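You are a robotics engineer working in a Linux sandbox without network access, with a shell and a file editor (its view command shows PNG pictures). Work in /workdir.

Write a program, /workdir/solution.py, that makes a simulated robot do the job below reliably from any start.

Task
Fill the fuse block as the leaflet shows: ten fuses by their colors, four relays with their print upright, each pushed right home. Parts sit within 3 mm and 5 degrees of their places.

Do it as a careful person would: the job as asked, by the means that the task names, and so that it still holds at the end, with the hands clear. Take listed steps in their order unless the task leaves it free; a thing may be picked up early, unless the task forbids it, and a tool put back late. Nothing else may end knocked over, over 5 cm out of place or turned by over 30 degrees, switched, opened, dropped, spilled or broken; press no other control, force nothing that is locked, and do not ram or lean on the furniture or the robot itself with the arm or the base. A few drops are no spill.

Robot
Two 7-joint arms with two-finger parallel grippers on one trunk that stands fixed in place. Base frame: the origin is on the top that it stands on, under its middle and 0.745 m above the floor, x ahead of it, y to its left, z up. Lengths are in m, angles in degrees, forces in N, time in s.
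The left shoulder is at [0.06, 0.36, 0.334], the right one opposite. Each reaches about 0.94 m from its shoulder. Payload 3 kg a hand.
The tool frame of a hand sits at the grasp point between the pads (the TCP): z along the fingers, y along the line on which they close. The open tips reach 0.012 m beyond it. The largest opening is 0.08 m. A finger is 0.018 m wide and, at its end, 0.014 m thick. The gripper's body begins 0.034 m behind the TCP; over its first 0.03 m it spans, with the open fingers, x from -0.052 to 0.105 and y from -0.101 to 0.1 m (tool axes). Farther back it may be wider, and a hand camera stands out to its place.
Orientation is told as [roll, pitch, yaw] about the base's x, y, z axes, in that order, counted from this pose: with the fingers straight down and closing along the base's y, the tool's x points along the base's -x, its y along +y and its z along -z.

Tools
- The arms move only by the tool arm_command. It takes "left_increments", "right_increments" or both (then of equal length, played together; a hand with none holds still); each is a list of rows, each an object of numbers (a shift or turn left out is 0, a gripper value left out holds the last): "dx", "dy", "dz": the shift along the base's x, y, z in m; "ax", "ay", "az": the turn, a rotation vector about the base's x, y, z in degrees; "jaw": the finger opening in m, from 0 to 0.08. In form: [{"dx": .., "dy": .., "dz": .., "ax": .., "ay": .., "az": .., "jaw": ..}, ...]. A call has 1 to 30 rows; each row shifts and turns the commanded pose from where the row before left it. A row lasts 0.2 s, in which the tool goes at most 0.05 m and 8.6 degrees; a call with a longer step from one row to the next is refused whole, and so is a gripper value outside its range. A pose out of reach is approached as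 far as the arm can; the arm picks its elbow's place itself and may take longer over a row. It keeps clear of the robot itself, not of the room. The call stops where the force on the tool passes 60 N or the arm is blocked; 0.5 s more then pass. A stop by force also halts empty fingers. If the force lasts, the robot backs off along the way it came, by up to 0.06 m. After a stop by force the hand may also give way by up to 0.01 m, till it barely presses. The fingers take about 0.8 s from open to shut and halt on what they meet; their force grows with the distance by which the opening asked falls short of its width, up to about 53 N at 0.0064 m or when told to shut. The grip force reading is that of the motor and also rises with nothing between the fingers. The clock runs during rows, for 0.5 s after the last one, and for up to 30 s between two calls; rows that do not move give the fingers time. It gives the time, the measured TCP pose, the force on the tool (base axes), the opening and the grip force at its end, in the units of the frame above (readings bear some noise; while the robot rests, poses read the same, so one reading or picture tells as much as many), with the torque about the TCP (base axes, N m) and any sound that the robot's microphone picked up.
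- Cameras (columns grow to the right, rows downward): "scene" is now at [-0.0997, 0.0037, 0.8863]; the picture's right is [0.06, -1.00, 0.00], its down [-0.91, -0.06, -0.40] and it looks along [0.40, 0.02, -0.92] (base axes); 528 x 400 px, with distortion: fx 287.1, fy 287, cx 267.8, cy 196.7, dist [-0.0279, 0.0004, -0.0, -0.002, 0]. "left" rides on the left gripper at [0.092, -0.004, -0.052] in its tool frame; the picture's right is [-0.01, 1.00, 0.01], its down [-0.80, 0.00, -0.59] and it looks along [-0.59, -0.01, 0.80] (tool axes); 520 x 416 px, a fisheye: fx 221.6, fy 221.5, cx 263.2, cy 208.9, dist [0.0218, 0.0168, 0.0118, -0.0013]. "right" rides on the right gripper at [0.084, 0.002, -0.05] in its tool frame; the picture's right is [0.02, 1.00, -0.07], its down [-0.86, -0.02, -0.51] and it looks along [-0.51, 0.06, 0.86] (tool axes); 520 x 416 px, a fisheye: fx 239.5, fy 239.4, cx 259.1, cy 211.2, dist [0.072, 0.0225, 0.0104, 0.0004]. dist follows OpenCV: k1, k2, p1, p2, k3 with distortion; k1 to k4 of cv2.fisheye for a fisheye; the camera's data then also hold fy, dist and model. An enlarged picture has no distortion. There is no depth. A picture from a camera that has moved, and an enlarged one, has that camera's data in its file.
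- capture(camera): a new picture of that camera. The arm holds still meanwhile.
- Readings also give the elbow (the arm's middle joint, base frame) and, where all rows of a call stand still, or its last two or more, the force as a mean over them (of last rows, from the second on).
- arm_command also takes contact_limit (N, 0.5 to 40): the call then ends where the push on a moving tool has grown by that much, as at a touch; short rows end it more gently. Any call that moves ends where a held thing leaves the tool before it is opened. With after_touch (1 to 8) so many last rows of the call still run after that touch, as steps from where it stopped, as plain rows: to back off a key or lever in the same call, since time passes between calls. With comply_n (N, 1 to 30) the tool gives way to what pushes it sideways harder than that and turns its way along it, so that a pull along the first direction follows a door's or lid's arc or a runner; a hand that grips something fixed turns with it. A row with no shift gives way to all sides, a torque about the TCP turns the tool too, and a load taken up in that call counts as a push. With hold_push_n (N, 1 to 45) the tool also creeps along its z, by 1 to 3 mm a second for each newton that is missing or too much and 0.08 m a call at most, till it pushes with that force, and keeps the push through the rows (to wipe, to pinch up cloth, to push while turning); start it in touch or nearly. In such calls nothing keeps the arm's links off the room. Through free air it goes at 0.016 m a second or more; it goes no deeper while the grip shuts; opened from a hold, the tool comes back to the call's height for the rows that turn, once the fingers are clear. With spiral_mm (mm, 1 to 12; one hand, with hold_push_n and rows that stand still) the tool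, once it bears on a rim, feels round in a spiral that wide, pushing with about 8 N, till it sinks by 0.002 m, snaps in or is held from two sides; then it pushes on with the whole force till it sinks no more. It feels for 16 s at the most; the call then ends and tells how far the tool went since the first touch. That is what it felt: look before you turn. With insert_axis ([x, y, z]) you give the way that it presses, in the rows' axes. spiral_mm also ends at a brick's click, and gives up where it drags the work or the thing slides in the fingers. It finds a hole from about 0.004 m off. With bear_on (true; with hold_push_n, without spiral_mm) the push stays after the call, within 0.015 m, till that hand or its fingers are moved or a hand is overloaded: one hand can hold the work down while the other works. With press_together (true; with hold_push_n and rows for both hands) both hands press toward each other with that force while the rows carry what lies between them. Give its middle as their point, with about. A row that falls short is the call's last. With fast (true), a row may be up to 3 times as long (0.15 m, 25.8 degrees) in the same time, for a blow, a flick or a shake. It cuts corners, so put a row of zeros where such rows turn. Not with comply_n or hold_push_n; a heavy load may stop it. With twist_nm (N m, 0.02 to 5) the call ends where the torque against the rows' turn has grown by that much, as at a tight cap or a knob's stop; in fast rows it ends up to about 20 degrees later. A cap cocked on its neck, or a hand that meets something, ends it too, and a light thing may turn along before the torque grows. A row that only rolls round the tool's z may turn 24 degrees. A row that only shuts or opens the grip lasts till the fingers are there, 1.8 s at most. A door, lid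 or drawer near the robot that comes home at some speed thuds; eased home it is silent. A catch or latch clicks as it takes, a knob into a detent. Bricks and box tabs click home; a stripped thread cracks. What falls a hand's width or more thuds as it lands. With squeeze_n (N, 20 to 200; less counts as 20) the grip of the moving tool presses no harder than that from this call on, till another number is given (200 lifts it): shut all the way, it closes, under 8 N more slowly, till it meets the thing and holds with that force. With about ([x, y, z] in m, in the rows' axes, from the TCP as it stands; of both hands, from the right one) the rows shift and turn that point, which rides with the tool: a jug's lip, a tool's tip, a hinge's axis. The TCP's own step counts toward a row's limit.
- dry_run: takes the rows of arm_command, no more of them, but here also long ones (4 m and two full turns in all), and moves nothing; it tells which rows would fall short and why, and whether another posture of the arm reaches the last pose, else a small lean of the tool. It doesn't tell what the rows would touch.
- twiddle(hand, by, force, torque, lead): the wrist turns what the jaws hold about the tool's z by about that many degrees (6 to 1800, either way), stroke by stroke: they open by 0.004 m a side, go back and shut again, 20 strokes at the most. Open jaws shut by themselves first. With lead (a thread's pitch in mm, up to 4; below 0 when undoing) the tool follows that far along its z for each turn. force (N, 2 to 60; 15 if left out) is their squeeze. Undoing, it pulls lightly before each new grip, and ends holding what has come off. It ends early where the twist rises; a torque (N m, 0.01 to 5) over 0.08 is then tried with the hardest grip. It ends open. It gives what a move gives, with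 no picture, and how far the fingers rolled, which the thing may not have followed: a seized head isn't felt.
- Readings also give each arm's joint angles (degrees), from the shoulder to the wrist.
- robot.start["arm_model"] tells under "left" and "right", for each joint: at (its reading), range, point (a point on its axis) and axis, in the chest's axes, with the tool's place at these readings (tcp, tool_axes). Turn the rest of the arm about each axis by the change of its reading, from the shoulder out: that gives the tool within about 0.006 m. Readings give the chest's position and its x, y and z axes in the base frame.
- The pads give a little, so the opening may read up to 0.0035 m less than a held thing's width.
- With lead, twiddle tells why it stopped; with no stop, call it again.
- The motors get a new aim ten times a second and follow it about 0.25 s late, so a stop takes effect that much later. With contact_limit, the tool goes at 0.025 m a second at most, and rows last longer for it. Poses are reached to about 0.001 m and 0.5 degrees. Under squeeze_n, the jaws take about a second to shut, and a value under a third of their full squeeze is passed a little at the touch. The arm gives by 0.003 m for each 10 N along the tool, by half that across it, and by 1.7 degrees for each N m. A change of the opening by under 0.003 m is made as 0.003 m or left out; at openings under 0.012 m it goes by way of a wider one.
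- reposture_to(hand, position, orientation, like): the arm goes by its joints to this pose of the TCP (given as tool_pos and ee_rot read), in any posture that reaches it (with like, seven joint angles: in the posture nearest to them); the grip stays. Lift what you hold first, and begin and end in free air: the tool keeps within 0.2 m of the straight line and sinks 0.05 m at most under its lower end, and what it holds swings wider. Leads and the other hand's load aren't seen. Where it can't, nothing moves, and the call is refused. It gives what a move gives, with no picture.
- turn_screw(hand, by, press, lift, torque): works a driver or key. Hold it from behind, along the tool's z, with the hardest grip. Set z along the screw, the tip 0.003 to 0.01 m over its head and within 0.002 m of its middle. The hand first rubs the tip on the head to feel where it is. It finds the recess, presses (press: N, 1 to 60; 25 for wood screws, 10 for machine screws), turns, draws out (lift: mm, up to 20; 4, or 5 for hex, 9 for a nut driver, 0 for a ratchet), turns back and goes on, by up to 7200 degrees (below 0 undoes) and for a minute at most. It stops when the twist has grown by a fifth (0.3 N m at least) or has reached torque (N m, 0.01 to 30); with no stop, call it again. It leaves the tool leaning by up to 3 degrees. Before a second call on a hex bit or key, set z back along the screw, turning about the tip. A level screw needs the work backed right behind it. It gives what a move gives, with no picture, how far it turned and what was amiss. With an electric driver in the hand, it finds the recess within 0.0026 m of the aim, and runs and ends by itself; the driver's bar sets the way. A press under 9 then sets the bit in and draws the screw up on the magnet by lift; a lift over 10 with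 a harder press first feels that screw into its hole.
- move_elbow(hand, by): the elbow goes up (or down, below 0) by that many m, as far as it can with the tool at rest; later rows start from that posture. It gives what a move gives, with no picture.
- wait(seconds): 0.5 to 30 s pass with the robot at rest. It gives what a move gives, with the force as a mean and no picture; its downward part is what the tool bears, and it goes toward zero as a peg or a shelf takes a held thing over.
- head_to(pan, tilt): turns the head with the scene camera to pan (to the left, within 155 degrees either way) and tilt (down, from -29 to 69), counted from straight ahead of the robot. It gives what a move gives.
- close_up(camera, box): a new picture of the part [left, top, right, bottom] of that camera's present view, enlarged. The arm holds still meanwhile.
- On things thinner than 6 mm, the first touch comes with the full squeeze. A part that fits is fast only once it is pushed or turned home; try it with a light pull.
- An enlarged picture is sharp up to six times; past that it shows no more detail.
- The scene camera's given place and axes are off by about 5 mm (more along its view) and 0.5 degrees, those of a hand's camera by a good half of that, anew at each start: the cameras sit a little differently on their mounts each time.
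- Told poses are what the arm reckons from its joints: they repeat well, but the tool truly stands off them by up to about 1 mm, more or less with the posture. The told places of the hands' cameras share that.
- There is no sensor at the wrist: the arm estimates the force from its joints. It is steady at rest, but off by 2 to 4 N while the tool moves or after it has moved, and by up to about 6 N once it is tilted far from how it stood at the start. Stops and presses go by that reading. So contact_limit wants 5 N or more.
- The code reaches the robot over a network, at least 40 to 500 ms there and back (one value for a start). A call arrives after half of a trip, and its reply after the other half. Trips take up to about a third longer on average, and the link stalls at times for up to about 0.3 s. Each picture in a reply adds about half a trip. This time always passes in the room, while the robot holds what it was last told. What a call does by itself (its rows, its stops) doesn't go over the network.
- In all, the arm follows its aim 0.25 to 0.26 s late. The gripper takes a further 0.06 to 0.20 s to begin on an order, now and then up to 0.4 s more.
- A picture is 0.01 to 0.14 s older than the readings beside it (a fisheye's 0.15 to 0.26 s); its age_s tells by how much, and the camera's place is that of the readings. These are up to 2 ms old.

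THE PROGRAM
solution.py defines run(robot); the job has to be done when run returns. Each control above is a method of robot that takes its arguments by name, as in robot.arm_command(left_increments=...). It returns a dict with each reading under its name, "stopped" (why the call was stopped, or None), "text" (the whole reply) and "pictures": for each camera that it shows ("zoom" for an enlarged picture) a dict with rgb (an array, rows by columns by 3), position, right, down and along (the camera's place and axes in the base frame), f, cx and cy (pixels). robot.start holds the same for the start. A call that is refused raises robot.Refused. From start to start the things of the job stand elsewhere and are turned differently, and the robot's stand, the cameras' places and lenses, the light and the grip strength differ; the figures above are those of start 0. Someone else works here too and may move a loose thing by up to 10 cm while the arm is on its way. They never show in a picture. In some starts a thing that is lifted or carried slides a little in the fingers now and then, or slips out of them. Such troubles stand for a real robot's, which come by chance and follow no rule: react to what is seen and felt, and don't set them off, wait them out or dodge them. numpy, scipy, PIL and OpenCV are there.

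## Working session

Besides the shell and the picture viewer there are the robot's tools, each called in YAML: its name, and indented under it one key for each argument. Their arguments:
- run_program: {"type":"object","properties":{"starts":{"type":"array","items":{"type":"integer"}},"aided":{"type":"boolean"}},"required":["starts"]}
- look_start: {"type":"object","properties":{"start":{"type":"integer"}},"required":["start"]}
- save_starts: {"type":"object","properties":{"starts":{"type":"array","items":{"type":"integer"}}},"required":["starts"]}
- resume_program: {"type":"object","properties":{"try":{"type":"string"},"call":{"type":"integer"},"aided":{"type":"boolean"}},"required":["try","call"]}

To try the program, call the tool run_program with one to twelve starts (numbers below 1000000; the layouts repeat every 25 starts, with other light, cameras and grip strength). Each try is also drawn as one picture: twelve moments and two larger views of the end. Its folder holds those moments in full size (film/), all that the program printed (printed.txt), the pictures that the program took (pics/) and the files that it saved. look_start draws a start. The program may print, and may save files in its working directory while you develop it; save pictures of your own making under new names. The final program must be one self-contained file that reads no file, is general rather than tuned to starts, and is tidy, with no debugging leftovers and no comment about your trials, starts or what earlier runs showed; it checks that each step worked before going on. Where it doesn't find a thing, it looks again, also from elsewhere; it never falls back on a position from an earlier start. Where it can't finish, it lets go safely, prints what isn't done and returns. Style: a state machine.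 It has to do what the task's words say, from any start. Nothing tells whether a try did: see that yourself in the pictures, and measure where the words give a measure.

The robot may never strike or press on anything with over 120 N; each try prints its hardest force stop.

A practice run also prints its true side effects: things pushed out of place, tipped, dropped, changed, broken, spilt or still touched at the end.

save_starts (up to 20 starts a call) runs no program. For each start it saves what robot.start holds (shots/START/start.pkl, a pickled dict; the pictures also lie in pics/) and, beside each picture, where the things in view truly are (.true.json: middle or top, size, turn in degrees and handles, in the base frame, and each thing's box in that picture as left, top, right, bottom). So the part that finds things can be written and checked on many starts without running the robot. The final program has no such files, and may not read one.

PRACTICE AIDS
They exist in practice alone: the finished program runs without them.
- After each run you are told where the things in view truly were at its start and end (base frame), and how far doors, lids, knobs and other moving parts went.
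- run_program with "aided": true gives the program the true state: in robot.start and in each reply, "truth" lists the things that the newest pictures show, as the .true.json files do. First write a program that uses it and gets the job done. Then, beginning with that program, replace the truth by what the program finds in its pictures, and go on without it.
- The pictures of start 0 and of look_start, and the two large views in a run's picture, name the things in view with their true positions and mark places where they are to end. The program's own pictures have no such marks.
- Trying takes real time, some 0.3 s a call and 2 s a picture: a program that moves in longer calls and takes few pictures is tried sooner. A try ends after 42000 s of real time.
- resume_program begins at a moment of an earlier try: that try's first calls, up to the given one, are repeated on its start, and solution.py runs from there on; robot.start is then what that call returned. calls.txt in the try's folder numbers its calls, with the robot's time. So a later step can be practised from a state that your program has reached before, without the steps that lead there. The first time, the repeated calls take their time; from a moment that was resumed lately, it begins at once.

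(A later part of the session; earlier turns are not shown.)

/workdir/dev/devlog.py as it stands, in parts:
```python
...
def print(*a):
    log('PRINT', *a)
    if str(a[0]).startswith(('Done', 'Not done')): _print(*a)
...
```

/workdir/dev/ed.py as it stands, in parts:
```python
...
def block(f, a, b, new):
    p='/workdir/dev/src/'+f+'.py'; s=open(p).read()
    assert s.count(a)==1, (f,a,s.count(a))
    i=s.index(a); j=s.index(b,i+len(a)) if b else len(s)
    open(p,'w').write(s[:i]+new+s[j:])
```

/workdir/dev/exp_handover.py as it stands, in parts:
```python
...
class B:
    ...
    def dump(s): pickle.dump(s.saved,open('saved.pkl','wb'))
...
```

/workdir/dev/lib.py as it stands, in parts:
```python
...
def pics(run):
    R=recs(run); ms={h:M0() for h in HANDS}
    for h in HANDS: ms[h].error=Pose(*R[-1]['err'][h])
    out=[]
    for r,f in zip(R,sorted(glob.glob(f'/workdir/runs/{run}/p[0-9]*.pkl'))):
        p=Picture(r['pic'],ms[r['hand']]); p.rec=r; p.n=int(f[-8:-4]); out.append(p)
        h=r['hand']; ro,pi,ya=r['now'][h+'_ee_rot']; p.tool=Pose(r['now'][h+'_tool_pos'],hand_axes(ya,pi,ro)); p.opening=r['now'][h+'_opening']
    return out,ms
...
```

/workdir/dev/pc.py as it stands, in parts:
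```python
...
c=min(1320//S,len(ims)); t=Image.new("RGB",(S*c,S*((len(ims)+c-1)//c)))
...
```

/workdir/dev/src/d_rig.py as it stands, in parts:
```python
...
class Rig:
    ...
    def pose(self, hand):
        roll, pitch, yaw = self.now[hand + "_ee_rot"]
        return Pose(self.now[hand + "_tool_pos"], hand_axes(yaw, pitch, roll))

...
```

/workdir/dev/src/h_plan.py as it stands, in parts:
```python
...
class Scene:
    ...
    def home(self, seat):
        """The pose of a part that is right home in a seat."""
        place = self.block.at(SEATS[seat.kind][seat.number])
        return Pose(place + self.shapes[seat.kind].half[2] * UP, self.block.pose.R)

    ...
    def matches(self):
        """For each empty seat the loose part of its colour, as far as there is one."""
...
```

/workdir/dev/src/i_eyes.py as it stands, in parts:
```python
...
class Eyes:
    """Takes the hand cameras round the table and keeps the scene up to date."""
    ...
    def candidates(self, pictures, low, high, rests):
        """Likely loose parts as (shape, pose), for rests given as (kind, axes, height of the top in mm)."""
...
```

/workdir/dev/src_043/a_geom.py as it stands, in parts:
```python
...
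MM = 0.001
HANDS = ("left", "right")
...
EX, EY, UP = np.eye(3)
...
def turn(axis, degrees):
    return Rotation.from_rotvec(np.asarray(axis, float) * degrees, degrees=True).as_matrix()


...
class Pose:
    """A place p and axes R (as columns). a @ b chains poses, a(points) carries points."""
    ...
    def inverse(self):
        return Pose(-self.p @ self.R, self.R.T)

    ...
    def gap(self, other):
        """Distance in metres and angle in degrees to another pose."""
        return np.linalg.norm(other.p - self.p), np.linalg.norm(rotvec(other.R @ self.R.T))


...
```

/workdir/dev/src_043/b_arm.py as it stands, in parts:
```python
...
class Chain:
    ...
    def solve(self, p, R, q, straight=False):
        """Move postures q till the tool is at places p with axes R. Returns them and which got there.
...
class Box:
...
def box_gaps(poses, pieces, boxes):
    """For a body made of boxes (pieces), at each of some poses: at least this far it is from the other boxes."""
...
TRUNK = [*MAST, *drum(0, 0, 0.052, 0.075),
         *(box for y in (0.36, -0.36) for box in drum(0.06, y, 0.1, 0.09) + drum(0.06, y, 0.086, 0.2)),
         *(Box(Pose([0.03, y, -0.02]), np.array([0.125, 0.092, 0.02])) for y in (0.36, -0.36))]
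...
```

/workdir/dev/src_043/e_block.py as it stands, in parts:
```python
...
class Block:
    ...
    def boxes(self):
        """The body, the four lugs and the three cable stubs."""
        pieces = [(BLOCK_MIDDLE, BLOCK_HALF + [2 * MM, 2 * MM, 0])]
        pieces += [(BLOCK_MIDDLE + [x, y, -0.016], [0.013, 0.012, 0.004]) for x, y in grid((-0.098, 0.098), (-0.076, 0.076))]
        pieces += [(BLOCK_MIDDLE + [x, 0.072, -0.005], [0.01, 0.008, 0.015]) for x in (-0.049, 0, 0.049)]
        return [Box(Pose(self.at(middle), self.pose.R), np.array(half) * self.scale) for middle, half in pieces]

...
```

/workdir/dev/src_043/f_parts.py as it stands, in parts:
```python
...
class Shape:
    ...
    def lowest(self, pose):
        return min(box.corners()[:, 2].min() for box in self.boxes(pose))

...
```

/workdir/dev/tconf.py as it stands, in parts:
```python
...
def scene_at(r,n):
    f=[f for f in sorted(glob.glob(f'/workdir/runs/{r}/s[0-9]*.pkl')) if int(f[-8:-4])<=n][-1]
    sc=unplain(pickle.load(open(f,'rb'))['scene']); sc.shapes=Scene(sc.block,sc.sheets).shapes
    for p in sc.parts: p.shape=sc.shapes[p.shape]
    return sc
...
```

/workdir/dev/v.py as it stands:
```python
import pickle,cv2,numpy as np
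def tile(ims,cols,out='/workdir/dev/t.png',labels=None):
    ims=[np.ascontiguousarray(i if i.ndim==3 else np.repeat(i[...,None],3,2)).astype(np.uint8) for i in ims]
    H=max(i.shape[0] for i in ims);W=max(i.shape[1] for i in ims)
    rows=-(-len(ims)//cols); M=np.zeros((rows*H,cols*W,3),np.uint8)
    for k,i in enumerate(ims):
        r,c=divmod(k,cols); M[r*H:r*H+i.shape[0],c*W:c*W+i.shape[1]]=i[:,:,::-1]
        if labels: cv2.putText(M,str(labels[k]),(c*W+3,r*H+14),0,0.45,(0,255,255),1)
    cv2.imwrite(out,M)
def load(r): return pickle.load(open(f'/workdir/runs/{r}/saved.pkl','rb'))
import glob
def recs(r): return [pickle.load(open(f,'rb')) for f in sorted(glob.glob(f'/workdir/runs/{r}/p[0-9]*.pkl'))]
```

```bash
cd /workdir/dev; cp -r src src_045; cat src/g_scene.py | sed -n 60,149p; cat fake.py; cat top.py
```

```text
def read_steps(picture, sheet, seats):
    """Give each seat the step whose panel has its part as the icon at the top right. Returns the seats in order."""
    image = blur(on_white(picture.sample(sheet.part(0, 0, 1.05, 1, step=0.7 * MM))), 0.7)
    colours = chroma(image)
    patches = blobs((np.linalg.norm(colours, axis=-1) > 0.2) & (image.min(-1) < 130), 25)
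    icons = {}
    for step in range(1, 7):
        corner = np.array([0.12 + 0.295 * (step // 3), 0.27 + 0.31 * (step % 3)]) * image.shape[:2]
        patch = next((p for p in patches if len(p) < 700 and np.linalg.norm((p.mean(0) - corner) / [22, 60]) < 1), None)
        if patch is None:
            raise Trouble("the leaflet's steps can't be read")
        narrow, long = np.linalg.eigvalsh(np.cov(patch.T))
        icons[step] = ("relay" if narrow > 0.5 * long else "fuse", np.median(colours[tuple(patch.T)], 0))
    for seat in seats:
        seat.step = min(icons, key=lambda step: 9 * (icons[step][0] != seat.kind) + colour_gap(icons[step][1], seat.colour))
    if len({seat.step for seat in seats}) < len(icons):
        raise Trouble("the leaflet's steps don't match its plan")
    return sorted(seats, key=lambda seat: seat.step)


# ---------------------------------------------------------------- the table

RACKS = np.array([[64, 58, 9], [48, 52, 9]]) * MM


def find_racks(pictures, low, high, block, known):
    """The two slabs in which fuses and relays may stand. A known one counts as moved only if it clearly shows elsewhere."""
    racks = []
    for half in RACKS * block.scale:
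        room, choices = half + MM * np.array([1, 1, 0]), [(0.38, None)]
        before = [rack for rack in known if np.allclose(rack.half, room)]
        for score, x, y, yaw in find_tops(pictures, low, high, block.table + 2 * half[2], half[:2]):
            pose = Pose([x, y, block.table + half[2]], turn(UP, yaw))
            choices.append((score + 0.08 * any(rack.pose.gap(pose)[0] < 0.012 for rack in before), Box(pose, room)))
        racks.append(max(choices + [(0.45, rack) for rack in before], key=lambda choice: choice[0])[1])
    return [rack for rack in racks if rack]


class TableMap:
    """The table from above: where it is bare wood, and where something stands that isn't known."""
    STEP = 2.5 * MM

    def __init__(self, pictures, low, high, table, known):
        self.table = table
        self.points = plane(Pose([0, 0, table + 0.01]), *(np.arange(a, b, self.STEP) for a, b in zip(low, high)))
        layers = np.full((len(pictures), *self.points.shape), np.inf, np.float32)
        for layer, picture in zip(layers, pictures):
            seen = picture.shows(self.points)
            layer[seen] = np.log(picture.sample(self.points)[seen] / picture.mount.white + 10)
        views = np.isfinite(layers).sum(0, keepdims=True)
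        image = np.nan_to_num(np.take_along_axis(np.sort(layers, 0), views // 2, 0)[0], posinf=0)
        wood = free = ~self.taken(known) & (views[0, ..., 0] > 0)
        for _ in range(5):
            off = image - np.median(image[wood], 0)
            spread = np.cov(off[wood].T) + 0.1 ** 2 + 0.015 ** 2 * np.eye(3)
            strange = np.sqrt((off @ np.linalg.inv(spread) * off).sum(-1))
            wood = free & (strange < np.percentile(strange[free], 60))
        self.bare = ndimage.binary_opening(strange < 4.5, iterations=2)
        outline = cv2.convexHull(blobs(self.bare, 1)[0][:, ::-1].astype(np.int32))
        top = cv2.fillConvexPoly(np.zeros(self.bare.shape, np.uint8), outline, 1)
        self.inside = ndimage.distance_transform_edt(np.pad(top, 1))[1:-1, 1:-1] * self.STEP

    def taken(self, known):
        covered = np.any([box.hides(self.points - 0.01 * UP, 50 * UP) for box in known], 0)
        return ndimage.binary_dilation(covered, iterations=6)

    def foreign(self, known):
        return ndimage.binary_opening((self.inside > 0.01) & ~self.bare & ~self.taken(known))

    def box(self, patch, margin, height):
        places = self.points[tuple(patch.T)][:, :2]
        return Box(Pose([*(places.min(0) + places.max(0)) / 2, self.table]), np.r_[np.ptp(places, axis=0) / 2 + margin, height])

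    def bulky(self, known):
        """Boxes round the things that are so wide that they may well be tall."""
        solid = ndimage.binary_fill_holes(ndimage.binary_closing(self.foreign(known), iterations=2))
        cores = (ndimage.distance_transform_edt(solid) * self.STEP > 0.045) & (self.inside > 0.07)
        return [self.box(core, 0.05, 0.15) for core in blobs(cores, 1)]

    def clutter(self, known):
        boxes = []
        for patch in blobs(self.foreign(known), 6):
            height = min(1.2 * self.STEP * min(cv2.minAreaRect(patch.astype(np.int32))[1]), 0.058)
            boxes += [self.box(strip, 4 * MM, height) for strip in np.array_split(patch, 1 + np.ptp(patch[:, 0]) // 8)]
        return boxes

    def spots(self):
        """Points well inside the table's top."""
        return self.points[::4, ::4][self.inside[::4, ::4] > 0.07]
from lib import *
class FakeRobot:
    def __init__(s,r): s.start=pickle.load(open(f'/workdir/runs/{r}/start.pkl','rb'))
res=pickle.load(open('res0.pkl','rb'))+pickle.load(open('res1.pkl','rb'))
import os
def setup(r):
    rig=Rig(FakeRobot(r)); c=f'/workdir/dev/cache_{r}.pkl'
    if not os.path.exists(c):
        w=data(r); b=w['blk']; sc=Scene(b,w['shs']); ps=[w['P'][n] for n in w['marks']['survey'] if w['P'][n].k is None]
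        low=[0.03,b.pose.p[1]-0.45]; high=[0.6,b.pose.p[1]+0.65]
        s=min(w['shs'],key=lambda s:s.pose.p[1]); a,c2=[w['P'][n] for n in w['marks']['leaf']]; sc.seats=read_steps(a,s,read_plan(c2,s))
        sc.racks=find_racks(ps,low,high,b)
        for x in res:
            if x['r']==r:
                sh=sc.shapes[x['t']['name'].split()[-1]]; q=Pose(*x['q']); L=[w['P'][n] for n in w['marks']['look'][x['i']]]
                if sh.name=='relay': q=upright_print(L,sh,q) or q
                sc.parts.append(Part(sh,q,x['s2'],Fitter(L,q.p).colour(sh,q))); sc.parts[-1].name=x['t']['colour']
        sc.clutter,sc.spots=map_table(ps,low,high,b.table,sc.obstacles())
        pickle.dump(sc,open(c,'wb'))
    old=pickle.load(open(c,'rb')); sc=Scene(old.block,old.sheets)
    for k in ('seats','parts','racks','clutter','spots'): setattr(sc,k,getattr(old,k))
    for p in sc.parts: p.shape=sc.shapes[p.shape.name]
    rig.obstacles=TRUNK+[s.box for s in sc.sheets]+[wall(np.vstack([s.part(0,0,1,1) for s in sc.sheets]),y) for y in (-8,0,8)]+[wall(np.array([sc.block.pose.p + 0.75 * side * EY, 0.82 * side * EY]), 90 * side) for side in (1, -1)]
    return None,rig,sc,Planner(rig,sc)
if __name__=='__main__':
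  for r in (RUNS[int(sys.argv[1])::2] if len(sys.argv[1])==1 else sys.argv[1:]):
    w,rig,sc,pl=setup(r); o=[]; t=time.time()
    def tag(p,q,a):
        t={'fit':'.','move':'M','pinch':'P','wipe':'W1' if a.opening else 'W2'}[a.job] if a else 'X'
        if a.cost>7 or q is not p or t[0] in 'PW': t+=':%s%.0f%s(%.2f,%.2f)'%('n'*(q is not p),a.cost,p.shape.name[0],*p.pose.p[:2])
        return t
    for p in list(sc.parts):
        if pl.cramped(p): o.append('!'+tag(p,*pl.fetch(p,None))); sc.parts.remove(p)
    for seat in sc.seats:
        p=sc.matches().get(seat)
        if p: o.append(tag(p,*pl.fetch(p,seat))); sc.parts.remove(p)
        seat.filled=True; pl.forget()
    print(r[9:],'%ds'%(time.time()-t),*o,flush=True)
from fake import *
def topview(sc,c,half=0.2,S=400,extra=()):
    im=np.full((S,S,3),255,np.uint8); k=S/2/half
    def px(P): return np.c_[S/2-(P[:,1]-c[1])*k,S/2-(P[:,0]-c[0])*k].astype(np.int32)
    for b,col in [(b,(0,0,0)) for b in sc.solids()]+[(b,(200,0,0)) for b in sc.clutter]+[(b,(0,150,0)) for p in sc.parts for b in p.shape.boxes(p.pose)]+[(b,(0,0,255)) for b in extra]:
        cv2.polylines(im,[cv2.convexHull(px(b.corners()))],True,col)
    return im
if __name__=='__main__':
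  ims=[]
  for r,xy in (('012_start2',(0.18,-0.42)),('012_start11',(0.17,-0.30)),('012_start6',(0.32,0.09))):
    w,rig,sc,pl=setup(r); part=min(sc.parts,key=lambda p:np.linalg.norm(p.pose.p[:2]-xy))
    a=pl.drag(part,sc.seat_for(part)); print(a.cost,a.hand,a.shift,a.opening,a.posture, a and Rotation.from_matrix(a.tool.R@FINGERS_DOWN).as_euler('xyz',degrees=True))
    ims.append(topview(sc,xy,extra=[Box(a.tool@b.pose,b.half) for b in hand_boxes(a.opening)] if a else []))
  tile(ims,3)
```

```bash
cd /workdir/dev; cat src/f_parts.py; cat lib.py
```

```text
# ---------------------------------------------------------------- the parts

def levelled(pose):
    """The pose with its most upright axis set plumb."""
    axis = pose.R[:, abs(pose.R[2]).argmax()]
    return Pose(pose.p, Rotation.align_vectors(UP, axis * np.sign(axis[2]))[0].as_matrix() @ pose.R)


class Shape:
    """A kind of part. Its frame: origin amid the body, z away from the pins, axes as the block's when seated."""

    def __init__(self, name, half, bevel, pins, pin_length, scale):
        self.name, self.bevel = name, bevel * MM
        self.half = np.array(half) * MM * scale
        self.pin_length = pin_length * MM * scale
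        self.pin_half = abs(np.array(pins)).max((0, 1)) * MM * scale + 0.4 * MM
        lines = []
        for axis, signs in itertools.product(range(3), grid((-1, 1), (-1, 1))):
            lines.append([np.insert(signs, axis, end) * (self.half - self.bevel) for end in (-1, 1)])
        root, tip = -self.half[2], -self.half[2] - self.pin_length
        for a, b in np.array(pins) * MM * scale:
            lines += [[[*end, root], [*end, tip + 1.5 * MM]] for end in (a, b)]
            lines.append([[*(a + share * (b - a)), tip + self.bevel] for share in (0.2, 0.8)])
        marks = []
        for index, (a, b) in enumerate(np.array(lines)):
            count = max(2, round(np.linalg.norm(b - a) / (3.5 * MM)))
            marks += [(a + (b - a) * (i + 0.7) / (count + 0.4), unit(b - a), index) for i in range(count)]
        self.points, self.along, self.line = (np.array(column) for column in zip(*marks))
        self.on_body = self.line < 12
        # The turns that leave the body looking about the same, grouped by the side on which they leave the pins.
        turns = [R for R in Rotation.create_group("O").as_matrix().round() + 0.0 if abs(abs(R) @ self.half - self.half).max() < 2 * MM]
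        self.lookalikes = [[R for R in turns if (R[:, 2] == side).all()] for side in np.unique([R[:, 2] for R in turns], axis=0)]

    def boxes(self, pose):
        """The room that the body and the pins take up."""
        pins = Box(pose.backed(self.half[2] + self.pin_length / 2), np.r_[self.pin_half, self.pin_length / 2])
        return [Box(pose, self.half), pins]

    def lowest(self, pose):
        return min(box.corners()[:, 2].min() for box in self.boxes(pose))

    def weights(self, pose, eye, screens):
        """How much each point of the edges counts from eye: nothing if hidden, less inside the silhouette."""
        seen = ~Box(pose, self.half - 1.2 * self.bevel).hides(pose(self.points), eye)
        for box in screens:
            seen &= ~box.hides(pose(self.points), eye)
        facing = (abs(self.points) > self.half - 1.1 * self.bevel) & ((pose.inverse()(eye) - self.points) * self.points > 0)
        return seen * np.where(self.on_body, np.array([0, 1, 0.4, 0.4])[facing.sum(1)], 0.6)


def fuse_shape(scale):
    return Shape("fuse", (4.45, 14.6, 10.8), 0.4, [[(0, y - 4), (0, y + 4)] for y in (-8.2, 8.2)], 12.7, scale)


def relay_shape(scale):
    pins = [[(x, y - 3.15), (x, y + 3.15)] for x, y in ((-8.4, 0), (8.4, 0), (0, -6.4))] + [[(-3.15, 8.6), (3.15, 8.6)]]
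    return Shape("relay", (14, 14, 12.75), 0.2, pins, 11.5, scale)


def edge_field(image):
    """Edges as vectors of twice their normal's angle, of length about 1 on any clear edge."""
    logs = np.log(blur(image, 0.8) + 12)
    light = logs.mean(-1, keepdims=True)
    logs = light + 2 * blur(logs - light, 0.7)
    gx, gy = (cv2.Sobel(logs, cv2.CV_32F, dx, 1 - dx, scale=1 / 8) for dx in (1, 0))
    xx, yy, xy = (np.einsum("ijc,ijc->ij", a, b) for a, b in ((gx, gx), (gy, gy), (gx, gy)))
    power = xx + yy
    floor = 6 * np.percentile(power[::3, ::3], 40) + 0.012 ** 2
    return np.dstack([xx - yy, 2 * xy]) / (cv2.dilate(power, np.ones((3, 3))) + floor)[..., None]


class Fitter:
    """Fits a part's edges to those in pictures of a place."""
    BLURS = (1.6 * MM, 0.8 * MM, 0.35 * MM)

    def __init__(self, pictures, centre, reach=0.045, screens=()):
        self.screens, self.views = screens, []
        self.random = np.random.default_rng(0)
        for picture in pictures:
            if not picture.shows(centre, 12):
                continue
            pose = picture.pose
            uv = picture.pixels(centre + reach * np.vstack([pose.R.T, -pose.R.T]))
            low = np.maximum(uv.min(0), 0).astype(int)
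            high = uv.max(0).astype(int)
            edges = edge_field(picture.rgb[low[1]:high[1], low[0]:high[0]])
            sigmas = np.array(self.BLURS) * np.ptp(uv, axis=0).mean() / (2 * reach)
            self.views.append((picture, pose, low, [blur(edges, s) * np.hypot(1, s / 1.4) for s in sigmas]))

    def support(self, shape, p, R, level):
        """For poses (p, R): how well each point of the edges lies on an edge, by view, pose and point."""
        points = shape.points @ R.transpose(0, 2, 1) + p[:, None]
        ahead = points + MM * shape.along @ R.transpose(0, 2, 1)
        out = []
        for picture, pose, low, fields in self.views:
            uv = picture.pixels(points, pose)
            dx, dy = np.moveaxis(picture.pixels(ahead, pose) - uv, -1, 0)
            edge = sample(fields[level], uv - low)
            out.append((edge[..., 0] * (dy * dy - dx * dx) - edge[..., 1] * 2 * dx * dy) / (dx * dx + dy * dy + 1e-9))
        return np.clip(out, -0.2, 1.2)

    def weights(self, shape, pose):
        points, out = pose(shape.points), []
        for picture, eye, _, _ in self.views:
            length = np.linalg.norm(np.cross(unit(points - eye.p), shape.along @ pose.R.T), axis=1)
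            out.append(shape.weights(pose, eye.p, self.screens) * length * picture.shows(points))
        return np.array(out)

    def score(self, shape, pose, level=2, which=1):
        weights = self.weights(shape, pose) * which
        return (self.support(shape, pose.p[None], pose.R[None], level)[:, 0] * weights).sum() / (weights.sum() + 1)

    def fit(self, shape, pose, spread, axes=np.eye(3), levels=(0, 0, 0, 1, 1, 2, 2), count=120, which=1):
        """Search round pose by spread (three shifts in mm, three turns in degrees, along axes) for the best fit."""
        mean, scatter = np.zeros(6), np.diag(np.array(spread, float))
        best = pose
        for level in levels:
            tries = mean + self.random.normal(size=(count, len(scatter))) @ scatter
            tries[0] = mean
            p, R = pose.p + tries[:, :3] * MM @ axes.T, turn(tries[:, 3:] @ axes.T, 1) @ pose.R
            scores = np.einsum("vnk,vk->n", self.support(shape, p, R, level), self.weights(shape, best) * which)
            elite = tries[np.argsort(-scores)[:count // 8]]
            scatter = (elite - (mean + elite.mean(0)) / 2) * 1.1 / np.sqrt(len(elite))
            mean = np.average(elite, 0, np.arange(len(elite), 0, -1))
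            best = Pose(pose.p + axes @ mean[:3] * MM, turn(axes @ mean[3:], 1) @ pose.R)
        return best

    def settle(self, shape, pose, table):
        """Fit a part that rests about at pose: level unless it clearly leans, its pins on the side where they show."""
        def merit(fit):
            sunk = table - fit(shape.points)[:, 2].min()
            return (self.score(shape, fit) - 0.2) * self.weights(shape, fit).sum() * (1 if sunk < 5 * MM else 0.5)

        def best_way(body, spread):
            ways = [max((body @ Pose(R=R) for R in turns), key=merit) for turns in shape.lookalikes]
            fit = max((self.fit(shape, way, spread, levels=(1, 1, 2, 2), count=64) for way in ways), key=merit)
            # Only the pins may decide their side, so the last choice is among turns of one and the same body.
            return max((fit @ Pose(R=R) for turns in shape.lookalikes for R in turns), key=merit)

        level = self.fit(shape, levelled(pose), (1.2, 1.2, 1.5, 0, 0, 4), count=80, which=shape.on_body)
        level = best_way(level, (0.7, 0.7, 0.7, 0, 0, 1))
        afloat = level(shape.points)[:, 2].min() - table
        if abs(afloat) < 12 * MM:
            lying = self.fit(shape, level.shifted(-afloat * UP), (1.5, 1.5, 0.3, 0, 0, 2), count=80, which=shape.on_body)
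            level = max(level, best_way(lying, (0.7, 0.7, 0.7, 0, 0, 1)), key=merit)
        tips = [pose] + [Pose(level.p + 2 * MM * UP, turn(axis, 14) @ level.R) for axis in np.vstack([level.R.T, -level.R.T])
                         if abs(axis[2]) < 0.5]
        leaning = max((self.fit(shape, tip, (1.2, 1.2, 1.5, 7, 7, 3), which=shape.on_body) for tip in tips),
                      key=lambda fit: self.score(shape, fit, which=shape.on_body))
        if leaning.gap(levelled(leaning))[1] > 4:
            leaning = self.fit(shape, best_way(leaning, (0.7, 0.7, 0.7, 2, 2, 1)), (0.4, 0.4, 0.5, 2, 2, 1), levels=(1, 2, 2, 2))
            if leaning.gap(levelled(leaning))[1] > 4 and merit(leaning) > 1.15 * merit(level):
                return leaning
        return level

    def colour(self, shape, pose):
        """The colour of the part's upper face, mainly from the views without glare."""
        axis = abs(pose.R[2]).argmax()
        face = np.insert(grid(*[np.linspace(-0.8, 0.8, 7)] * 2), axis, np.sign(pose.R[2, axis]), 1) * shape.half
        colours, weights = [], []
        for picture, *_ in self.views:
            rgb = np.median(picture.sample(pose(face)[None])[0], 0)
            colours.append(chroma(rgb / picture.mount.white))
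            weights.append(0.05 if rgb.max() > 252 else 1.0)
        return np.average(colours, 0, weights)


def find_tops(pictures, low, high, height, halves):
    """Level rectangles at a height, between the corners low and high: (score, x, y, yaw) for each likely one."""
    step = 1.25 * MM
    rim = int(np.hypot(*halves) / step) + 2
    xs, ys = np.arange(low[0] - rim * step, high[0] + rim * step, step), np.arange(low[1] - rim * step, high[1] + rim * step, step)
    total, views = np.zeros((len(ys), len(xs), 2), np.float32), np.zeros((len(ys), len(xs), 1), np.float32)
    points = plane(Pose([0, 0, height]), xs, ys)
    for picture in pictures:
        rows, cols = np.nonzero(picture.shows(points[::8, ::8]))
        if len(rows) > 9:
            part = np.s_[max(8 * rows.min() - 8, 0):8 * rows.max() + 8, max(8 * cols.min() - 8, 0):8 * cols.max() + 8]
            seen = picture.shows(points[part], 4)[..., None]
            total[part] += edge_field(sample(blur(picture.rgb, 0.6), picture.pixels(points[part]))) * seen
            views[part] += seen
    edges = total / (views + 0.3)
    size = np.array(views.shape[:2]) - 2 * rim
    yaws = np.linspace(0, 180, int(2 * max(halves) / step) + 2, endpoint=False)
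    scores = np.empty((len(yaws), *size), np.float32)
    for index, yaw in enumerate(yaws):
        across = edges @ turn(UP, 2 * yaw)[:2, 0].astype(np.float32)
        sides = np.zeros((4, *size), np.float32)
        for side, (axis, sign) in zip(sides, itertools.product((0, 1), (-1, 1))):
            for share in np.linspace(-0.75, 0.75, 6):
                col, row = np.rint(turn(UP, yaw)[:2, :2] @ (np.roll([sign, share], axis) * halves) / step).astype(int) + rim
                side += across[row:row + size[0], col:col + size[1]]
            side *= (1 - 2 * axis) / 6
        scores[index] = (sides.mean(0) + sides.min(0)) / 2
    best = scores.max(0)
    rows, cols = np.nonzero((best >= cv2.dilate(best, np.ones((9, 9)))) & (best > 0.25))
    return [(best[r, c], xs[c + rim], ys[r + rim], yaws[scores[:, r, c].argmax()]) for r, c in zip(rows, cols)]


def upright_print(pictures, shape, pose):
    """The relay's pose turned so that its print stands upright along y, or None if the print can't be read."""
    lines = []
    for words in ("12V", "30A"):
        ink = cv2.putText(np.zeros((160, 320), np.uint8), words, (20, 130), cv2.FONT_HERSHEY_SIMPLEX, 4, 255, 12)
        x, y, w, h = cv2.boundingRect(ink)
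        lines.append(np.pad(cv2.resize(ink[y:y + h, x:x + w], (33, 14), interpolation=cv2.INTER_AREA), 3))
    template, across = blur(np.vstack(lines), 0.8), span(0.8, 0.025) * shape.half[0]
    turns = [pose @ Pose(R=turn(UP, 90 * quarter)) for quarter in range(4)]
    scores = np.zeros(4)
    for picture, (index, guess), sign in itertools.product(pictures, enumerate(turns), (1, -1)):
        if unit(picture.pose.p - guess([0, 0, shape.half[2]])) @ guess.R[:, 2] > 0.25:
            face = picture.sample(plane(guess.backed(-shape.half[2]), across, -across)).mean(-1)
            scores[index] = max(scores[index], best_match(sign * blur(face, 0.6), template)[0])
    second, best = np.sort(scores)[-2:]
    return turns[scores.argmax()] if best > 0.52 and best > second + 0.15 else None
from v import *
import time,sys
for _f in sorted(glob.glob('/workdir/dev/src/*.py')): exec(compile(open(_f).read(),_f,'exec'))
np.set_printoptions(precision=4,suppress=True,linewidth=200)
class M0:
    def __init__(s): s.error=Pose()
def pics(run):
    R=recs(run); ms={h:M0() for h in HANDS}
    for h in HANDS: ms[h].error=Pose(*R[-1]['err'][h])
    out=[]
    for r,f in zip(R,sorted(glob.glob(f'/workdir/runs/{run}/p[0-9]*.pkl'))):
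        p=Picture(r['pic'],ms[r['hand']]); p.rec=r; p.n=int(f[-8:-4]); out.append(p)
        h=r['hand']; ro,pi,ya=r['now'][h+'_ee_rot']; p.tool=Pose(r['now'][h+'_tool_pos'],hand_axes(ya,pi,ro)); p.opening=r['now'][h+'_opening']
    return out,ms
def data(r):
    P,ms=pics(r); w=pickle.load(open(f'/workdir/runs/{r}/world.pkl','rb'))
    c=w.get('recal')
    if c:
        for h in HANDS: ms[h].error=Pose(*c[3][h])
    else: c=w['block']
    w['blk']=Block(Pose(c[0],c[1]),c[2]); w['P']={p.n:p for p in P}
    w['shs']=[Sheet(Pose(p,R),size,sc) for p,R,size,sc in w['sheets']]
    for h in HANDS:
        o=[]
        for n,sl,px in w.get('seen',[]):
            p=w['P'][n]
            if p.rec['hand']==h: c=p.sample(w['blk'].at(plane(Pose(),span(0.108,0.0005),span(0.008,0.0005)-0.025))).reshape(-1,3); c=c[c.max(1)<245].mean(0); o.append(c/c.mean())
        ms[h].white=np.mean(o,0) if o else np.ones(3)
    return w
RUNS=['012_start%d'%s for s in (0,1,2,3,5,6,7,8,9,10,11)]+['013_start%d'%s for s in (29,12,13,14,15,16,17,18,19,20,21,22)]
COL=['yellow']*3+['green']*2+['orange']*2+['red']+['blue']*2+['brown','white','white','blue']
def draw(p,shape,pose,size=200,reach=0.033,screens=()):
    uv=p.pixels(pose.p); r=np.linalg.norm(p.pixels(pose.p+reach*p.pose.R[:,0])-uv); k=size/(2*r)
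    im=cv2.warpAffine(p.rgb,np.array([[k,0,size/2-k*uv[0]],[0,k,size/2-k*uv[1]]]),(size,size))
    for u,wt in zip(p.pixels(pose(shape.points)),shape.weights(pose,p.pose.p,screens)):
        if wt>0: cv2.circle(im,tuple(int(round(v)) for v in (u-uv)*k+size/2),1,(0,255,255),-1)
    return im
def text(im,s,y=12):
    im=np.ascontiguousarray(im); cv2.putText(im,s,(2,y),0,0.4,(0,0,0),3); cv2.putText(im,s,(2,y),0,0.4,(255,255,255),1); return im
```

```bash
cd /workdir/dev; cat pc.py; cat > tri.py <<'E'
import sys,glob,json,numpy as np
run=sys.argv[1]
calls=[l.split() for l in open(f'/workdir/runs/{run}/calls.txt')]
fs=sorted(glob.glob(f'/workdir/runs/{run}/pics/*zoom*.json'),key=lambda f:int(f.split('/')[-1].split('_')[0]))
cs=[int(c[0]) for c in calls if c[3]=='close_up']
print(len(fs),len(cs)); print(json.load(open(fs[0])).keys())
J=[json.load(open(f)) for f in fs]
i=0
while i+2<len(J):
    A=np.zeros((3,3));b=np.zeros(3);L=[]
    for j in J[i:i+3]:
        p=np.array(j['position']);d=np.array(j['along']);M=np.eye(3)-np.outer(d,d);A+=M;b+=M@p;L.append((M,p))
    if np.linalg.det(A)>0.05:
        x=np.linalg.solve(A,b);e=max(np.linalg.norm(M@(x-p)) for M,p in L)
        if e<0.008 and cs[i]>int(sys.argv[2]) and cs[i]<int(sys.argv[3]): print(cs[i],x.round(3)); i+=2
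    i+=1
E
python tri.py 045_start3011 150 1100 | tr '\n' ';'
```

```text
"""tile pictures by their numbers in calls.txt: pc.py run n n n  (each n -> first close_up at or after n)"""
import sys,glob,os
from PIL import Image, ImageDraw
run=sys.argv[1]
cs=[int(l.split()[0]) for l in open(f'/workdir/runs/{run}/calls.txt') if l.split()[3]=='close_up']
fs=sorted(glob.glob(f'/workdir/runs/{run}/pics/*_zoom.png'),key=lambda f:int(os.path.basename(f).split('_')[0]))
if len(cs)!=len(fs): print('count differs',len(cs),len(fs))
ims=[]; S=330 if len(sys.argv)<15 else 220
for n in sys.argv[2:]:
    k=next(i for i,c in enumerate(cs) if c>=int(n)); im=Image.open(fs[k]).convert('RGB').resize((S,S),Image.LANCZOS); ImageDraw.Draw(im).text((4,4),str(cs[k]),fill=(255,0,255)); ims.append(im)
c=min(1320//S,len(ims)); t=Image.new("RGB",(S*c,S*((len(ims)+c-1)//c)))
for k,i in enumerate(ims): t.paste(i,(S*(k%c),S*(k//c)))
t.save('/workdir/dev/t.png')
1173 1173;dict_keys(['position', 'right', 'down', 'along', 'f', 'cx', 'cy', 'age_s']);153 [ 0.427 -0.449 -0.12 ];222 [ 0.505 -0.005 -0.006];259 [ 0.391 -0.443  0.017];266 [0.359 0.35  0.006];273 [ 0.24  -0.318  0.064];279 [ 0.459 -0.439  0.045];286 [ 0.391 -0.439  0.034];323 [ 0.241 -0.337  0.015];330 [-0.035 -0.426  0.004];343 [ 0.392 -0.443  0.018];381 [ 0.406 -0.038 -0.006];389 [0.358 0.352 0.006];397 [ 0.177 -0.296  0.018];403 [ 0.234 -0.391  0.028];409 [ 0.233 -0.395  0.012];415 [ 0.39  -0.442  0.026];442 [ 0.41   0.133 -0.006];459 [ 0.194 -0.345  0.004];495 [ 0.191 -0.32   0.004];502 [0.359 0.352 0.007];508 [0.36  0.351 0.009];546 [ 0.391 -0.44   0.028];553 [0.359 0.35  0.006];560 [ 0.36  -0.254  0.004];566 [ 0.488 -0.28   0.067];572 [ 0.459 -0.439  0.045];579 [ 0.389 -0.439  0.041];586 [ 0.552 -0.551  0.04 ];592 [ 0.562 -0.558  0.016];616 [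 0.183 -0.37   0.003];638 [ 0.179 -0.326  0.002];657 [ 0.186 -0.38   0.004];673 [ 0.181 -0.336  0.003];697 [ 0.194 -0.288  0.004];712 [ 0.29  -0.289  0.005];747 [0.358 0.351 0.007];754 [ 0.187 -0.289  0.004];762 [0.362 0.351 0.006];769 [ 0.39  -0.444  0.02 ];806 [ 0.392 -0.44   0.028];813 [0.359 0.352 0.007];819 [0.359 0.351 0.006];826 [ 0.359 -0.254  0.003];832 [ 0.306 -0.403  0.011];856 [ 0.194 -0.339  0.004];871 [ 0.22  -0.307  0.003];896 [ 0.208 -0.355  0.004];921 [ 0.208 -0.33   0.004];944 [ 0.222 -0.312  0.004];963 [ 0.209 -0.364  0.006];982 [ 0.203 -0.313  0.003];1006 [ 0.206 -0.345  0.005];1025 [ 0.206 -0.394  0.004];1044 [ 0.38  -0.394  0.003];
```

```bash
cd /workdir/dev; nproc; sed -n 1,60p src/e_block.py; for d in ../runs/03[45]* ../runs/04[34]*; do echo -n "$(basename $d): "; awk '/^   #/{n=$1} /^INSERTED/{k++} /^== SURVEY/{printf "%s(%d) ",n,k}' $d/log.txt; echo; done
```

```text
2


# ---------------------------------------------------------------- the block and the leaflet

# The block's frame: origin on its top amid the fuse row, x to the right along that row, y toward the relays.
BLOCK_HEIGHT = 0.0403
BLOCK_MIDDLE, BLOCK_HALF = np.array([0, 0.026, -0.02]), np.array([0.121, 0.066, 0.02])
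SEATS = {"relay": np.array([[(i - 1.5) * 0.056, 0.0579, 0] for i in range(4)]),
         "fuse": np.array([[(i - 4.5) * 0.022, 0, 0] for i in range(10)])}
# The outlines printed round the slots: x, y, width, length.
SLOTS = np.array([[x, y + dy * MM, 3.3 * MM, 10.2 * MM] for x, y, _ in SEATS["fuse"] for dy in (-8.2, 8.2)]
                 + [[x + dx * MM, y + dy * MM, w * MM, h * MM] for x, y, _ in SEATS["relay"] for dx, dy, w, h in
                    ((-8.4, 0, 3.1, 8.3), (8.4, 0, 3.1, 8.3), (0, 8.6, 8.3, 3.1), (0, -6.4, 3.1, 8.3))])
SLOT_MIDDLES = np.c_[SLOTS[:, :2], np.zeros(len(SLOTS))]
SHEET_SIZE, SHEET_LEAN = np.array([0.42, 0.306]), 60.0
PLAN_PANEL = (0.62, 0.66, 1.02, 1.0)


@dataclass
class Block:
    pose: Pose
    scale: float = 1.0

    @property
    def table(self):
        return self.pose.p[2] - BLOCK_HEIGHT * self.scale

    @property
    def boxes(self):
        """The body, the four lugs and the three cable stubs."""
        pieces = [(BLOCK_MIDDLE, BLOCK_HALF + [2 * MM, 2 * MM, 0])]
        pieces += [(BLOCK_MIDDLE + [x, y, -0.016], [0.013, 0.012, 0.004]) for x, y in grid((-0.098, 0.098), (-0.076, 0.076))]
        pieces += [(BLOCK_MIDDLE + [x, 0.072, -0.005], [0.01, 0.008, 0.015]) for x in (-0.049, 0, 0.049)]
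        return [Box(Pose(self.at(middle), self.pose.R), np.array(half) * self.scale) for middle, half in pieces]

    def at(self, points):
        return self.pose(np.asarray(points) * self.scale)


def plane(pose, xs, ys):
    """Points of a plane as an image: xs along its rows, ys down its columns."""
    return pose.p + np.asarray(xs)[None, :, None] * pose.R[:, 0] + np.asarray(ys)[:, None, None] * pose.R[:, 1]


def span(half, step):
    count = int(round(half / step))
    return np.arange(-count, count + 1) * step


def blur(image, sigma):
    return cv2.GaussianBlur(np.asarray(image, np.float32), (0, 0), sigma)


def best_match(image, template):
    """How well a template fits at best, and there its shift (column, row) from the middle of the image."""
    scores = cv2.matchTemplate(np.asarray(image, np.float32), np.asarray(template, np.float32), cv2.TM_CCOEFF_NORMED)
    _, score, _, (col, row) = cv2.minMaxLoc(scores[1:-1, 1:-1])
    near = scores[row:row + 3, col:col + 3]
    fine = [np.clip((a - c) / min(2 * (a - 2 * b + c), -1e-9), -1, 1) for a, b, c in (near[1], near[:, 1])]
    return score, np.array([col, row]) + 1 + fine - (np.array(scores.shape[::-1]) - 1) / 2
034_start200: #42(0) #637(5) 
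034_start206: #41(0) #179(0) #686(5) #921(8) #1000(8) #1118(8) #1183(8) #1315(8) 
034_start209: #42(0) #161(0) #296(0) #352(0) 
034_start211: #42(0) #159(0) #316(0) #442(0) #1257(13) 
034_start212: #42(0) 
034_start217: #43(0) #197(0) 
035_start207: #42(0) #564(5) #642(5) #754(6) #1027(10) 
035_start208: #43(0) #160(0) #337(2) #339(2) 
035_start213: #42(0) #347(2) 
035_start221: #42(0) 
035_start222: #38(0) #180(0) #293(0) #387(0) #482(0) 
035_start226: #38(0) #360(2) 
035_start227: #37(0) 
035_start231: #51(0) #922(10) 
043_start1005: #42(0) #153(0) #370(1) #408(1) #654(3) #1030(8) #1073(8) #1415(11) #1446(11) 
043_start1014: #40(0) #236(1) #357(1) #395(1) #925(8) #955(8) #1013(8) #1074(8) #1154(8) #1189(8) #1258(8) #1310(8) #1421(9) #1458(9) #1521(9) #1571(9) #1641(9) #1677(9) #1742(9) #1787(9) #1852(9) #1888(9) #1951(9) #2014(9) #2079(9) #2116(9) #2186(9) #2232(9) #2296(9) #2332(9) #2379(9) #2439(9) #2506(9) #2551(9) 
043_start1024: #41(0) #261(1) #360(1) #886(8) #954(8) #1055(8) #1349(11) #1405(11) 
044_start2001: #39(0) #438(3) #511(3) #991(11) 
044_start2002: #39(0) #149(0) #386(2) 
044_start2005: #52(0) #184(0) #632(7) 
044_start2009: #41(0) #413(2) 
044_start2014: #39(0) 
044_start2017: #49(0) #423(3) #606(5) #969(12) 
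044_start2021: #42(0) 
044_start2024: #43(0) #213(0) #438(3) 
```

```bash
cd /workdir/dev; cat > tghost.py <<'E'
from tconf import *
import lib
lib.log=lambda *a:None
CASES=[('034_start211',1257),('035_start207',1027),('035_start231',922),('043_start1005',1415),('043_start1024',1349),('044_start2001',991),('044_start2017',969),('043_start1024',886)]
def sweep_of(r,n):
    P,ms=pics(r); out=[]
    s=pickle.load(open(sorted(glob.glob(f'/workdir/runs/{r}/s[0-9]*.pkl'))[0],'rb'))
    for h in HANDS: ms[h].white=s['white'][h]
    for p in P:
        if p.n>n:
            if p.pose.p[2]<0.36: break
            out.append(p)
    return out[:18]
if __name__=='__main__':
  for r,n in CASES[int(sys.argv[1])::2]:
    ps=sweep_of(r,n); nxt=min(int(f[-8:-4]) for f in glob.glob(f'/workdir/runs/{r}/s[0-9]*.pkl') if int(f[-8:-4])>n); sc=scene_at(r,nxt)
    e=Eyes(None,sc); low, high = np.array([[-0.04, -0.5], [0.64, 0.78]]) + [0, sc.block.pose.p[1]]
    lying, standing, on_end = turn(EY, 90), np.eye(3), turn(EX, 90)
    rests = [("fuse", lying, 8.9), ("fuse", standing, 39.6), ("relay", lying, 28), ("relay", standing, 45), ("relay", standing, 37)]
    rests += [("fuse", lying, top) for top in range(15, 76, 6)] + [("relay", lying, top) for top in range(51, 88, 6)]
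    rests += [("fuse", axes, top) for axes in (standing, on_end) for top in (22, 29, 47, 62, 70)]
    t=time.time(); kept=e.candidates(ps,low,high-[0,0.1],rests)
    pickle.dump((nxt,[(s,sh.name,p.p,p.R) for s,sh,p in kept]),open(f'ghost_{r}_{n}.pkl','wb')); print(r,len(ps),len(kept),int(time.time()-t),flush=True)
E
(OMP_NUM_THREADS=1 python tghost.py 0 & OMP_NUM_THREADS=1 python tghost.py 1; wait)
cat > tghost2.py <<'E'
from tghost import *
for r,n in CASES:
    nxt,kept=pickle.load(open(f'ghost_{r}_{n}.pkl','rb')); sc=scene_at(r,nxt); print(r,n)
    seated=[Box(sc.home(s),sc.shapes[s.kind].half) for s in sc.seats if s.filled]
    for s,k,p,R in kept:
        sh=sc.shapes[k]; q=Pose(p,R); true=[x.score for x in sc.matches().values() if x.pose.gap(q)[0]<0.01]
        B=sh.boxes(Pose()); g=lambda pieces,boxes: box_gaps([q],pieces,boxes)[0]/MM
        print('  ','T%.2f'%true[0] if true else '     ',k[0],'%.2f'%s,(sc.block.pose.inverse()(p)/MM).round(),'low %.0f seated %.0f/%.0f blockrack %.0f/%.0f other %.0f'%((sh.lowest(q)-sc.block.table)/MM,g(B[:1],seated),g(B[1:],seated),g(B[:1],sc.block.boxes+sc.racks),g(B[1:],sc.block.boxes+sc.racks),g(B,sc.clutter+sc.bulky+TRUNK)))
E
python tghost2.py
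```

```text
034_start211 18 6 36
035_start207 18 10 39
035_start231 18 11 35
043_start1005 18 11 36
044_start2001 18 7 24
043_start1024 18 9 39
043_start1024 18 17 38
044_start2017 18 12 46
034_start211 1257
   T0.61 f 0.68 [-305.  209.  -36.] low -1 seated 50/50 blockrack 50/50 other 50
         f 0.41 [-81.   0.  23.] low 58 seated -2/2 blockrack 19/23 other 50
         f 0.38 [194.  58. -19.] low 12 seated 50/50 blockrack -6/-5 other 50
         f 0.37 [-25.   2.  10.] low 38 seated -3/3 blockrack -1/20 other 50
         f 0.35 [-3.  3.  8.] low 37 seated -1/3 blockrack -2/19 other 50
         f 0.34 [245. -12. -13.] low 18 seated 50/50 blockrack 0/6 other 50
035_start207 1027
   T0.63 f 0.66 [-113.  -53.  -32.] low -1 seated 34/27 blockrack -3/1 other 50
   T0.72 f 0.65 [-234.   42.  -11.] low 5 seated 50/50 blockrack -0/-12 other 50
   T0.71 f 0.60 [-186.   45.  -12.] low 4 seated 50/50 blockrack -1/-13 other 50
   T0.66 f 0.58 [-163.   47.  -11.] low 17 seated 50/50 blockrack -0/20 other 50
         f 0.49 [-483.  233.    6.] low 29 seated 50/50 blockrack 50/50 other 28
         r 0.38 [249.  27. -14.] low -1 seated 50/50 blockrack -10/-16 other 50
         f 0.43 [-23.   2.   9.] low 25 seated -0/3 blockrack -1/-13 other 50
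         f 0.41 [100. -46. -26.] low -3 seated 22/21 blockrack -8/-16 other 50
         f 0.39 [-26.  56.  27.] low 61 seated -1/2 blockrack 23/27 other 50
         f 0.38 [-99.  -1.  23.] low 44 seated -9/-2 blockrack 12/6 other 50
035_start231 922
   T0.69 f 0.65 [-269.   48.  -12.] low 4 seated 50/50 blockrack -1/-13 other 50
   T0.80 f 0.65 [-220.  -17.  -12.] low 4 seated 50/50 blockrack -1/-13 other 50
   T0.74 f 0.64 [-341.  104.  -35.] low 0 seated 50/50 blockrack 49/36 other 50
   T0.72 f 0.59 [-196.   48.  -13.] low 4 seated 50/50 blockrack -1/-14 other 50
   T0.71 f 0.57 [-146. -171.  -34.] low 1 seated 50/50 blockrack 50/50 other 39
   T0.65 f 0.51 [-312.   20.  -36.] low -1 seated 50/50 blockrack 14/35 other 50
         r 0.40 [27. 55. 33.] low 47 seated -7/-17 blockrack 18/8 other 50
         f 0.47 [-22.   4.  10.] low 26 seated -0/4 blockrack -2/-14 other 50
         f 0.38 [227. 110. -10.] low 14 seated 50/50 blockrack -4/-1 other 50
         f 0.34 [-81.   1.  27.] low 50 seated -5/-3 blockrack 16/11 other 50
         f 0.34 [-2.  5. 10.] low 27 seated -0/4 blockrack -0/-13 other 50
043_start1005 1415
   T0.70 f 0.62 [-264.   88.  -28.] low 5 seated 50/50 blockrack 50/50 other 50
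   T0.68 f 0.58 [-215.   90.  -29.] low 5 seated 50/50 blockrack 50/50 other 50
   T0.63 f 0.57 [46.  0.  2.] low 36 seated -0/-0 blockrack -2/2 other 50
   T0.68 f 0.56 [-187.  -63.  -10.] low 6 seated 50/50 blockrack 1/-11 other 50
         r 0.44 [19. 59. 28.] low 42 seated -9/-18 blockrack 14/4 other 50
         r 0.43 [-19.  59.  30.] low 43 seated -8/-17 blockrack 15/5 other 50
         r 0.40 [-82.  58.  30.] low 45 seated -6/-17 blockrack 18/7 other 50
         f 0.50 [-23.   3.   7.] low 23 seated -1/3 blockrack -3/-15 other 50
         f 0.45 [-79.  -0.  18.] low 50 seated -7/-6 blockrack 12/14 other 50
         f 0.44 [-614.   99.   16.] low 30 seated 50/50 blockrack 50/50 other -7
         f 0.36 [526. 228. -12.] low 12 seated 50/50 blockrack 50/50 other 50
043_start1024 1349
         r 0.59 [-83.  58.  34.] low 48 seated -4/-15 blockrack 20/10 other 50
         r 0.46 [82. 54. 32.] low 45 seated -9/-18 blockrack 15/6 other 50
   T0.67 f 0.55 [-208.   77.  -11.] low 17 seated 50/50 blockrack -0/20 other 50
   T0.63 f 0.52 [47. -0.  5.] low 39 seated 1/-0 blockrack 1/4 other 50
   T0.65 f 0.50 [-182.   15.  -14.] low 2 seated 50/50 blockrack -3/-14 other 50
         r 0.40 [-17.  57.  36.] low 50 seated -3/-13 blockrack 20/11 other 50
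         f 0.38 [-25.   1.  17.] low 51 seated -8/-4 blockrack 13/16 other 50
         f 0.36 [ -8. -27.  13.] low 37 seated 6/11 blockrack -2/1 other 50
         f 0.35 [  6. 225.  18.] low 32 seated 50/50 blockrack 50/50 other 50
044_start2001 991
   T0.73 f 0.53 [-207.  -23.  -12.] low 4 seated 50/50 blockrack -1/-13 other 50
   T0.69 f 0.52 [-231.  -18.  -12.] low 4 seated 50/50 blockrack -1/-13 other 50
   T0.58 f 0.51 [-369. -151.  -34.] low 0 seated 50/50 blockrack 50/50 other 50
         f 0.50 [-20.   2.  12.] low 28 seated -1/2 blockrack 1/-10 other 50
   T0.54 f 0.49 [-274.  130.  -36.] low -2 seated 50/50 blockrack 34/22 other 37
         r 0.36 [22. 58. 29.] low 43 seated -8/-18 blockrack 16/5 other 50
         r 0.35 [-24.  56.  31.] low 46 seated -5/-16 blockrack 19/8 other 50
044_start2017 969
   T0.68 f 0.69 [-244.  120.  -35.] low -0 seated 50/50 blockrack 31/29 other 50
   T0.67 f 0.58 [-128.  -82.  -32.] low 2 seated 50/50 blockrack 13/30 other 50
         f 0.47 [ 94. -46. -24.] low -0 seated 23/21 blockrack -8/-17 other 50
         r 0.37 [86. 57. 41.] low 57 seated 5/-7 blockrack 29/18 other 50
         r 0.35 [240. -12.   6.] low 20 seated 50/50 blockrack 13/3 other 50
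         f 0.45 [41.  3. 19.] low 34 seated 1/4 blockrack 7/-5 other 50
         f 0.40 [300.  48. -19.] low 10 seated 50/50 blockrack -8/-6 other 50
         f 0.39 [20.  4. 19.] low 34 seated -0/3 blockrack 7/-4 other 50
         f 0.39 [-80.  -1.  24.] low 57 seated -3/4 blockrack 18/25 other 50
         f 0.38 [ 1.  3. 19.] low 34 seated -0/3 blockrack 6/-5 other 50
         f 0.36 [218. 150.   9.] low 39 seated 50/50 blockrack 50/50 other 50
         f 0.35 [296.  -8. -10.] low 13 seated 50/50 blockrack -5/-4 other 50
043_start1024 886
   T0.70 f 0.66 [-232.   77.  -13.] low 3 seated 50/50 blockrack -2/-14 other 50
         r 0.52 [-85.  56.  37.] low 50 seated -3/-13 blockrack 21/12 other 50
   T0.63 f 0.59 [-208.   77.  -13.] low 3 seated 50/50 blockrack -2/-15 other 50
         r 0.47 [82. 53. 33.] low 46 seated -9/-17 blockrack 16/7 other 50
   T0.65 f 0.57 [-181.   15.  -13.] low 3 seated 50/50 blockrack -2/-14 other 50
   T0.53 f 0.54 [-363.   -5.  -35.] low -0 seated 50/50 blockrack 50/49 other 8
   T0.54 f 0.51 [-122. -156.  -33.] low 1 seated 50/50 blockrack 50/50 other 50
   T0.56 f 0.51 [-140.  123.  -37.] low -3 seated 50/50 blockrack 20/8 other 50
         r 0.38 [-18.  57.  35.] low 49 seated -3/-14 blockrack 20/10 other 50
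   T0.61 f 0.46 [-26.  -1.   3.] low 38 seated 1/20 blockrack -1/3 other 50
         r 0.34 [257. -29.  32.] low 47 seated 50/50 blockrack 40/30 other 50
         f 0.42 [255. -33. -19.] low 12 seated 50/50 blockrack -5/-5 other 50
         f 0.41 [-638.  168.  -11.] low 2 seated 50/50 blockrack 50/50 other -9
         f 0.40 [-221.   78.   12.] low 27 seated 50/50 blockrack 21/10 other 50
         f 0.35 [-85.  -4.  17.] low 44 seated 1/8 blockrack 5/27 other 50
         f 0.34 [-640.  170.  -30.] low -9 seated 50/50 blockrack 50/50 other -7
         f 0.34 [26. 56. 27.] low 61 seated -2/2 blockrack 22/26 other 50
```

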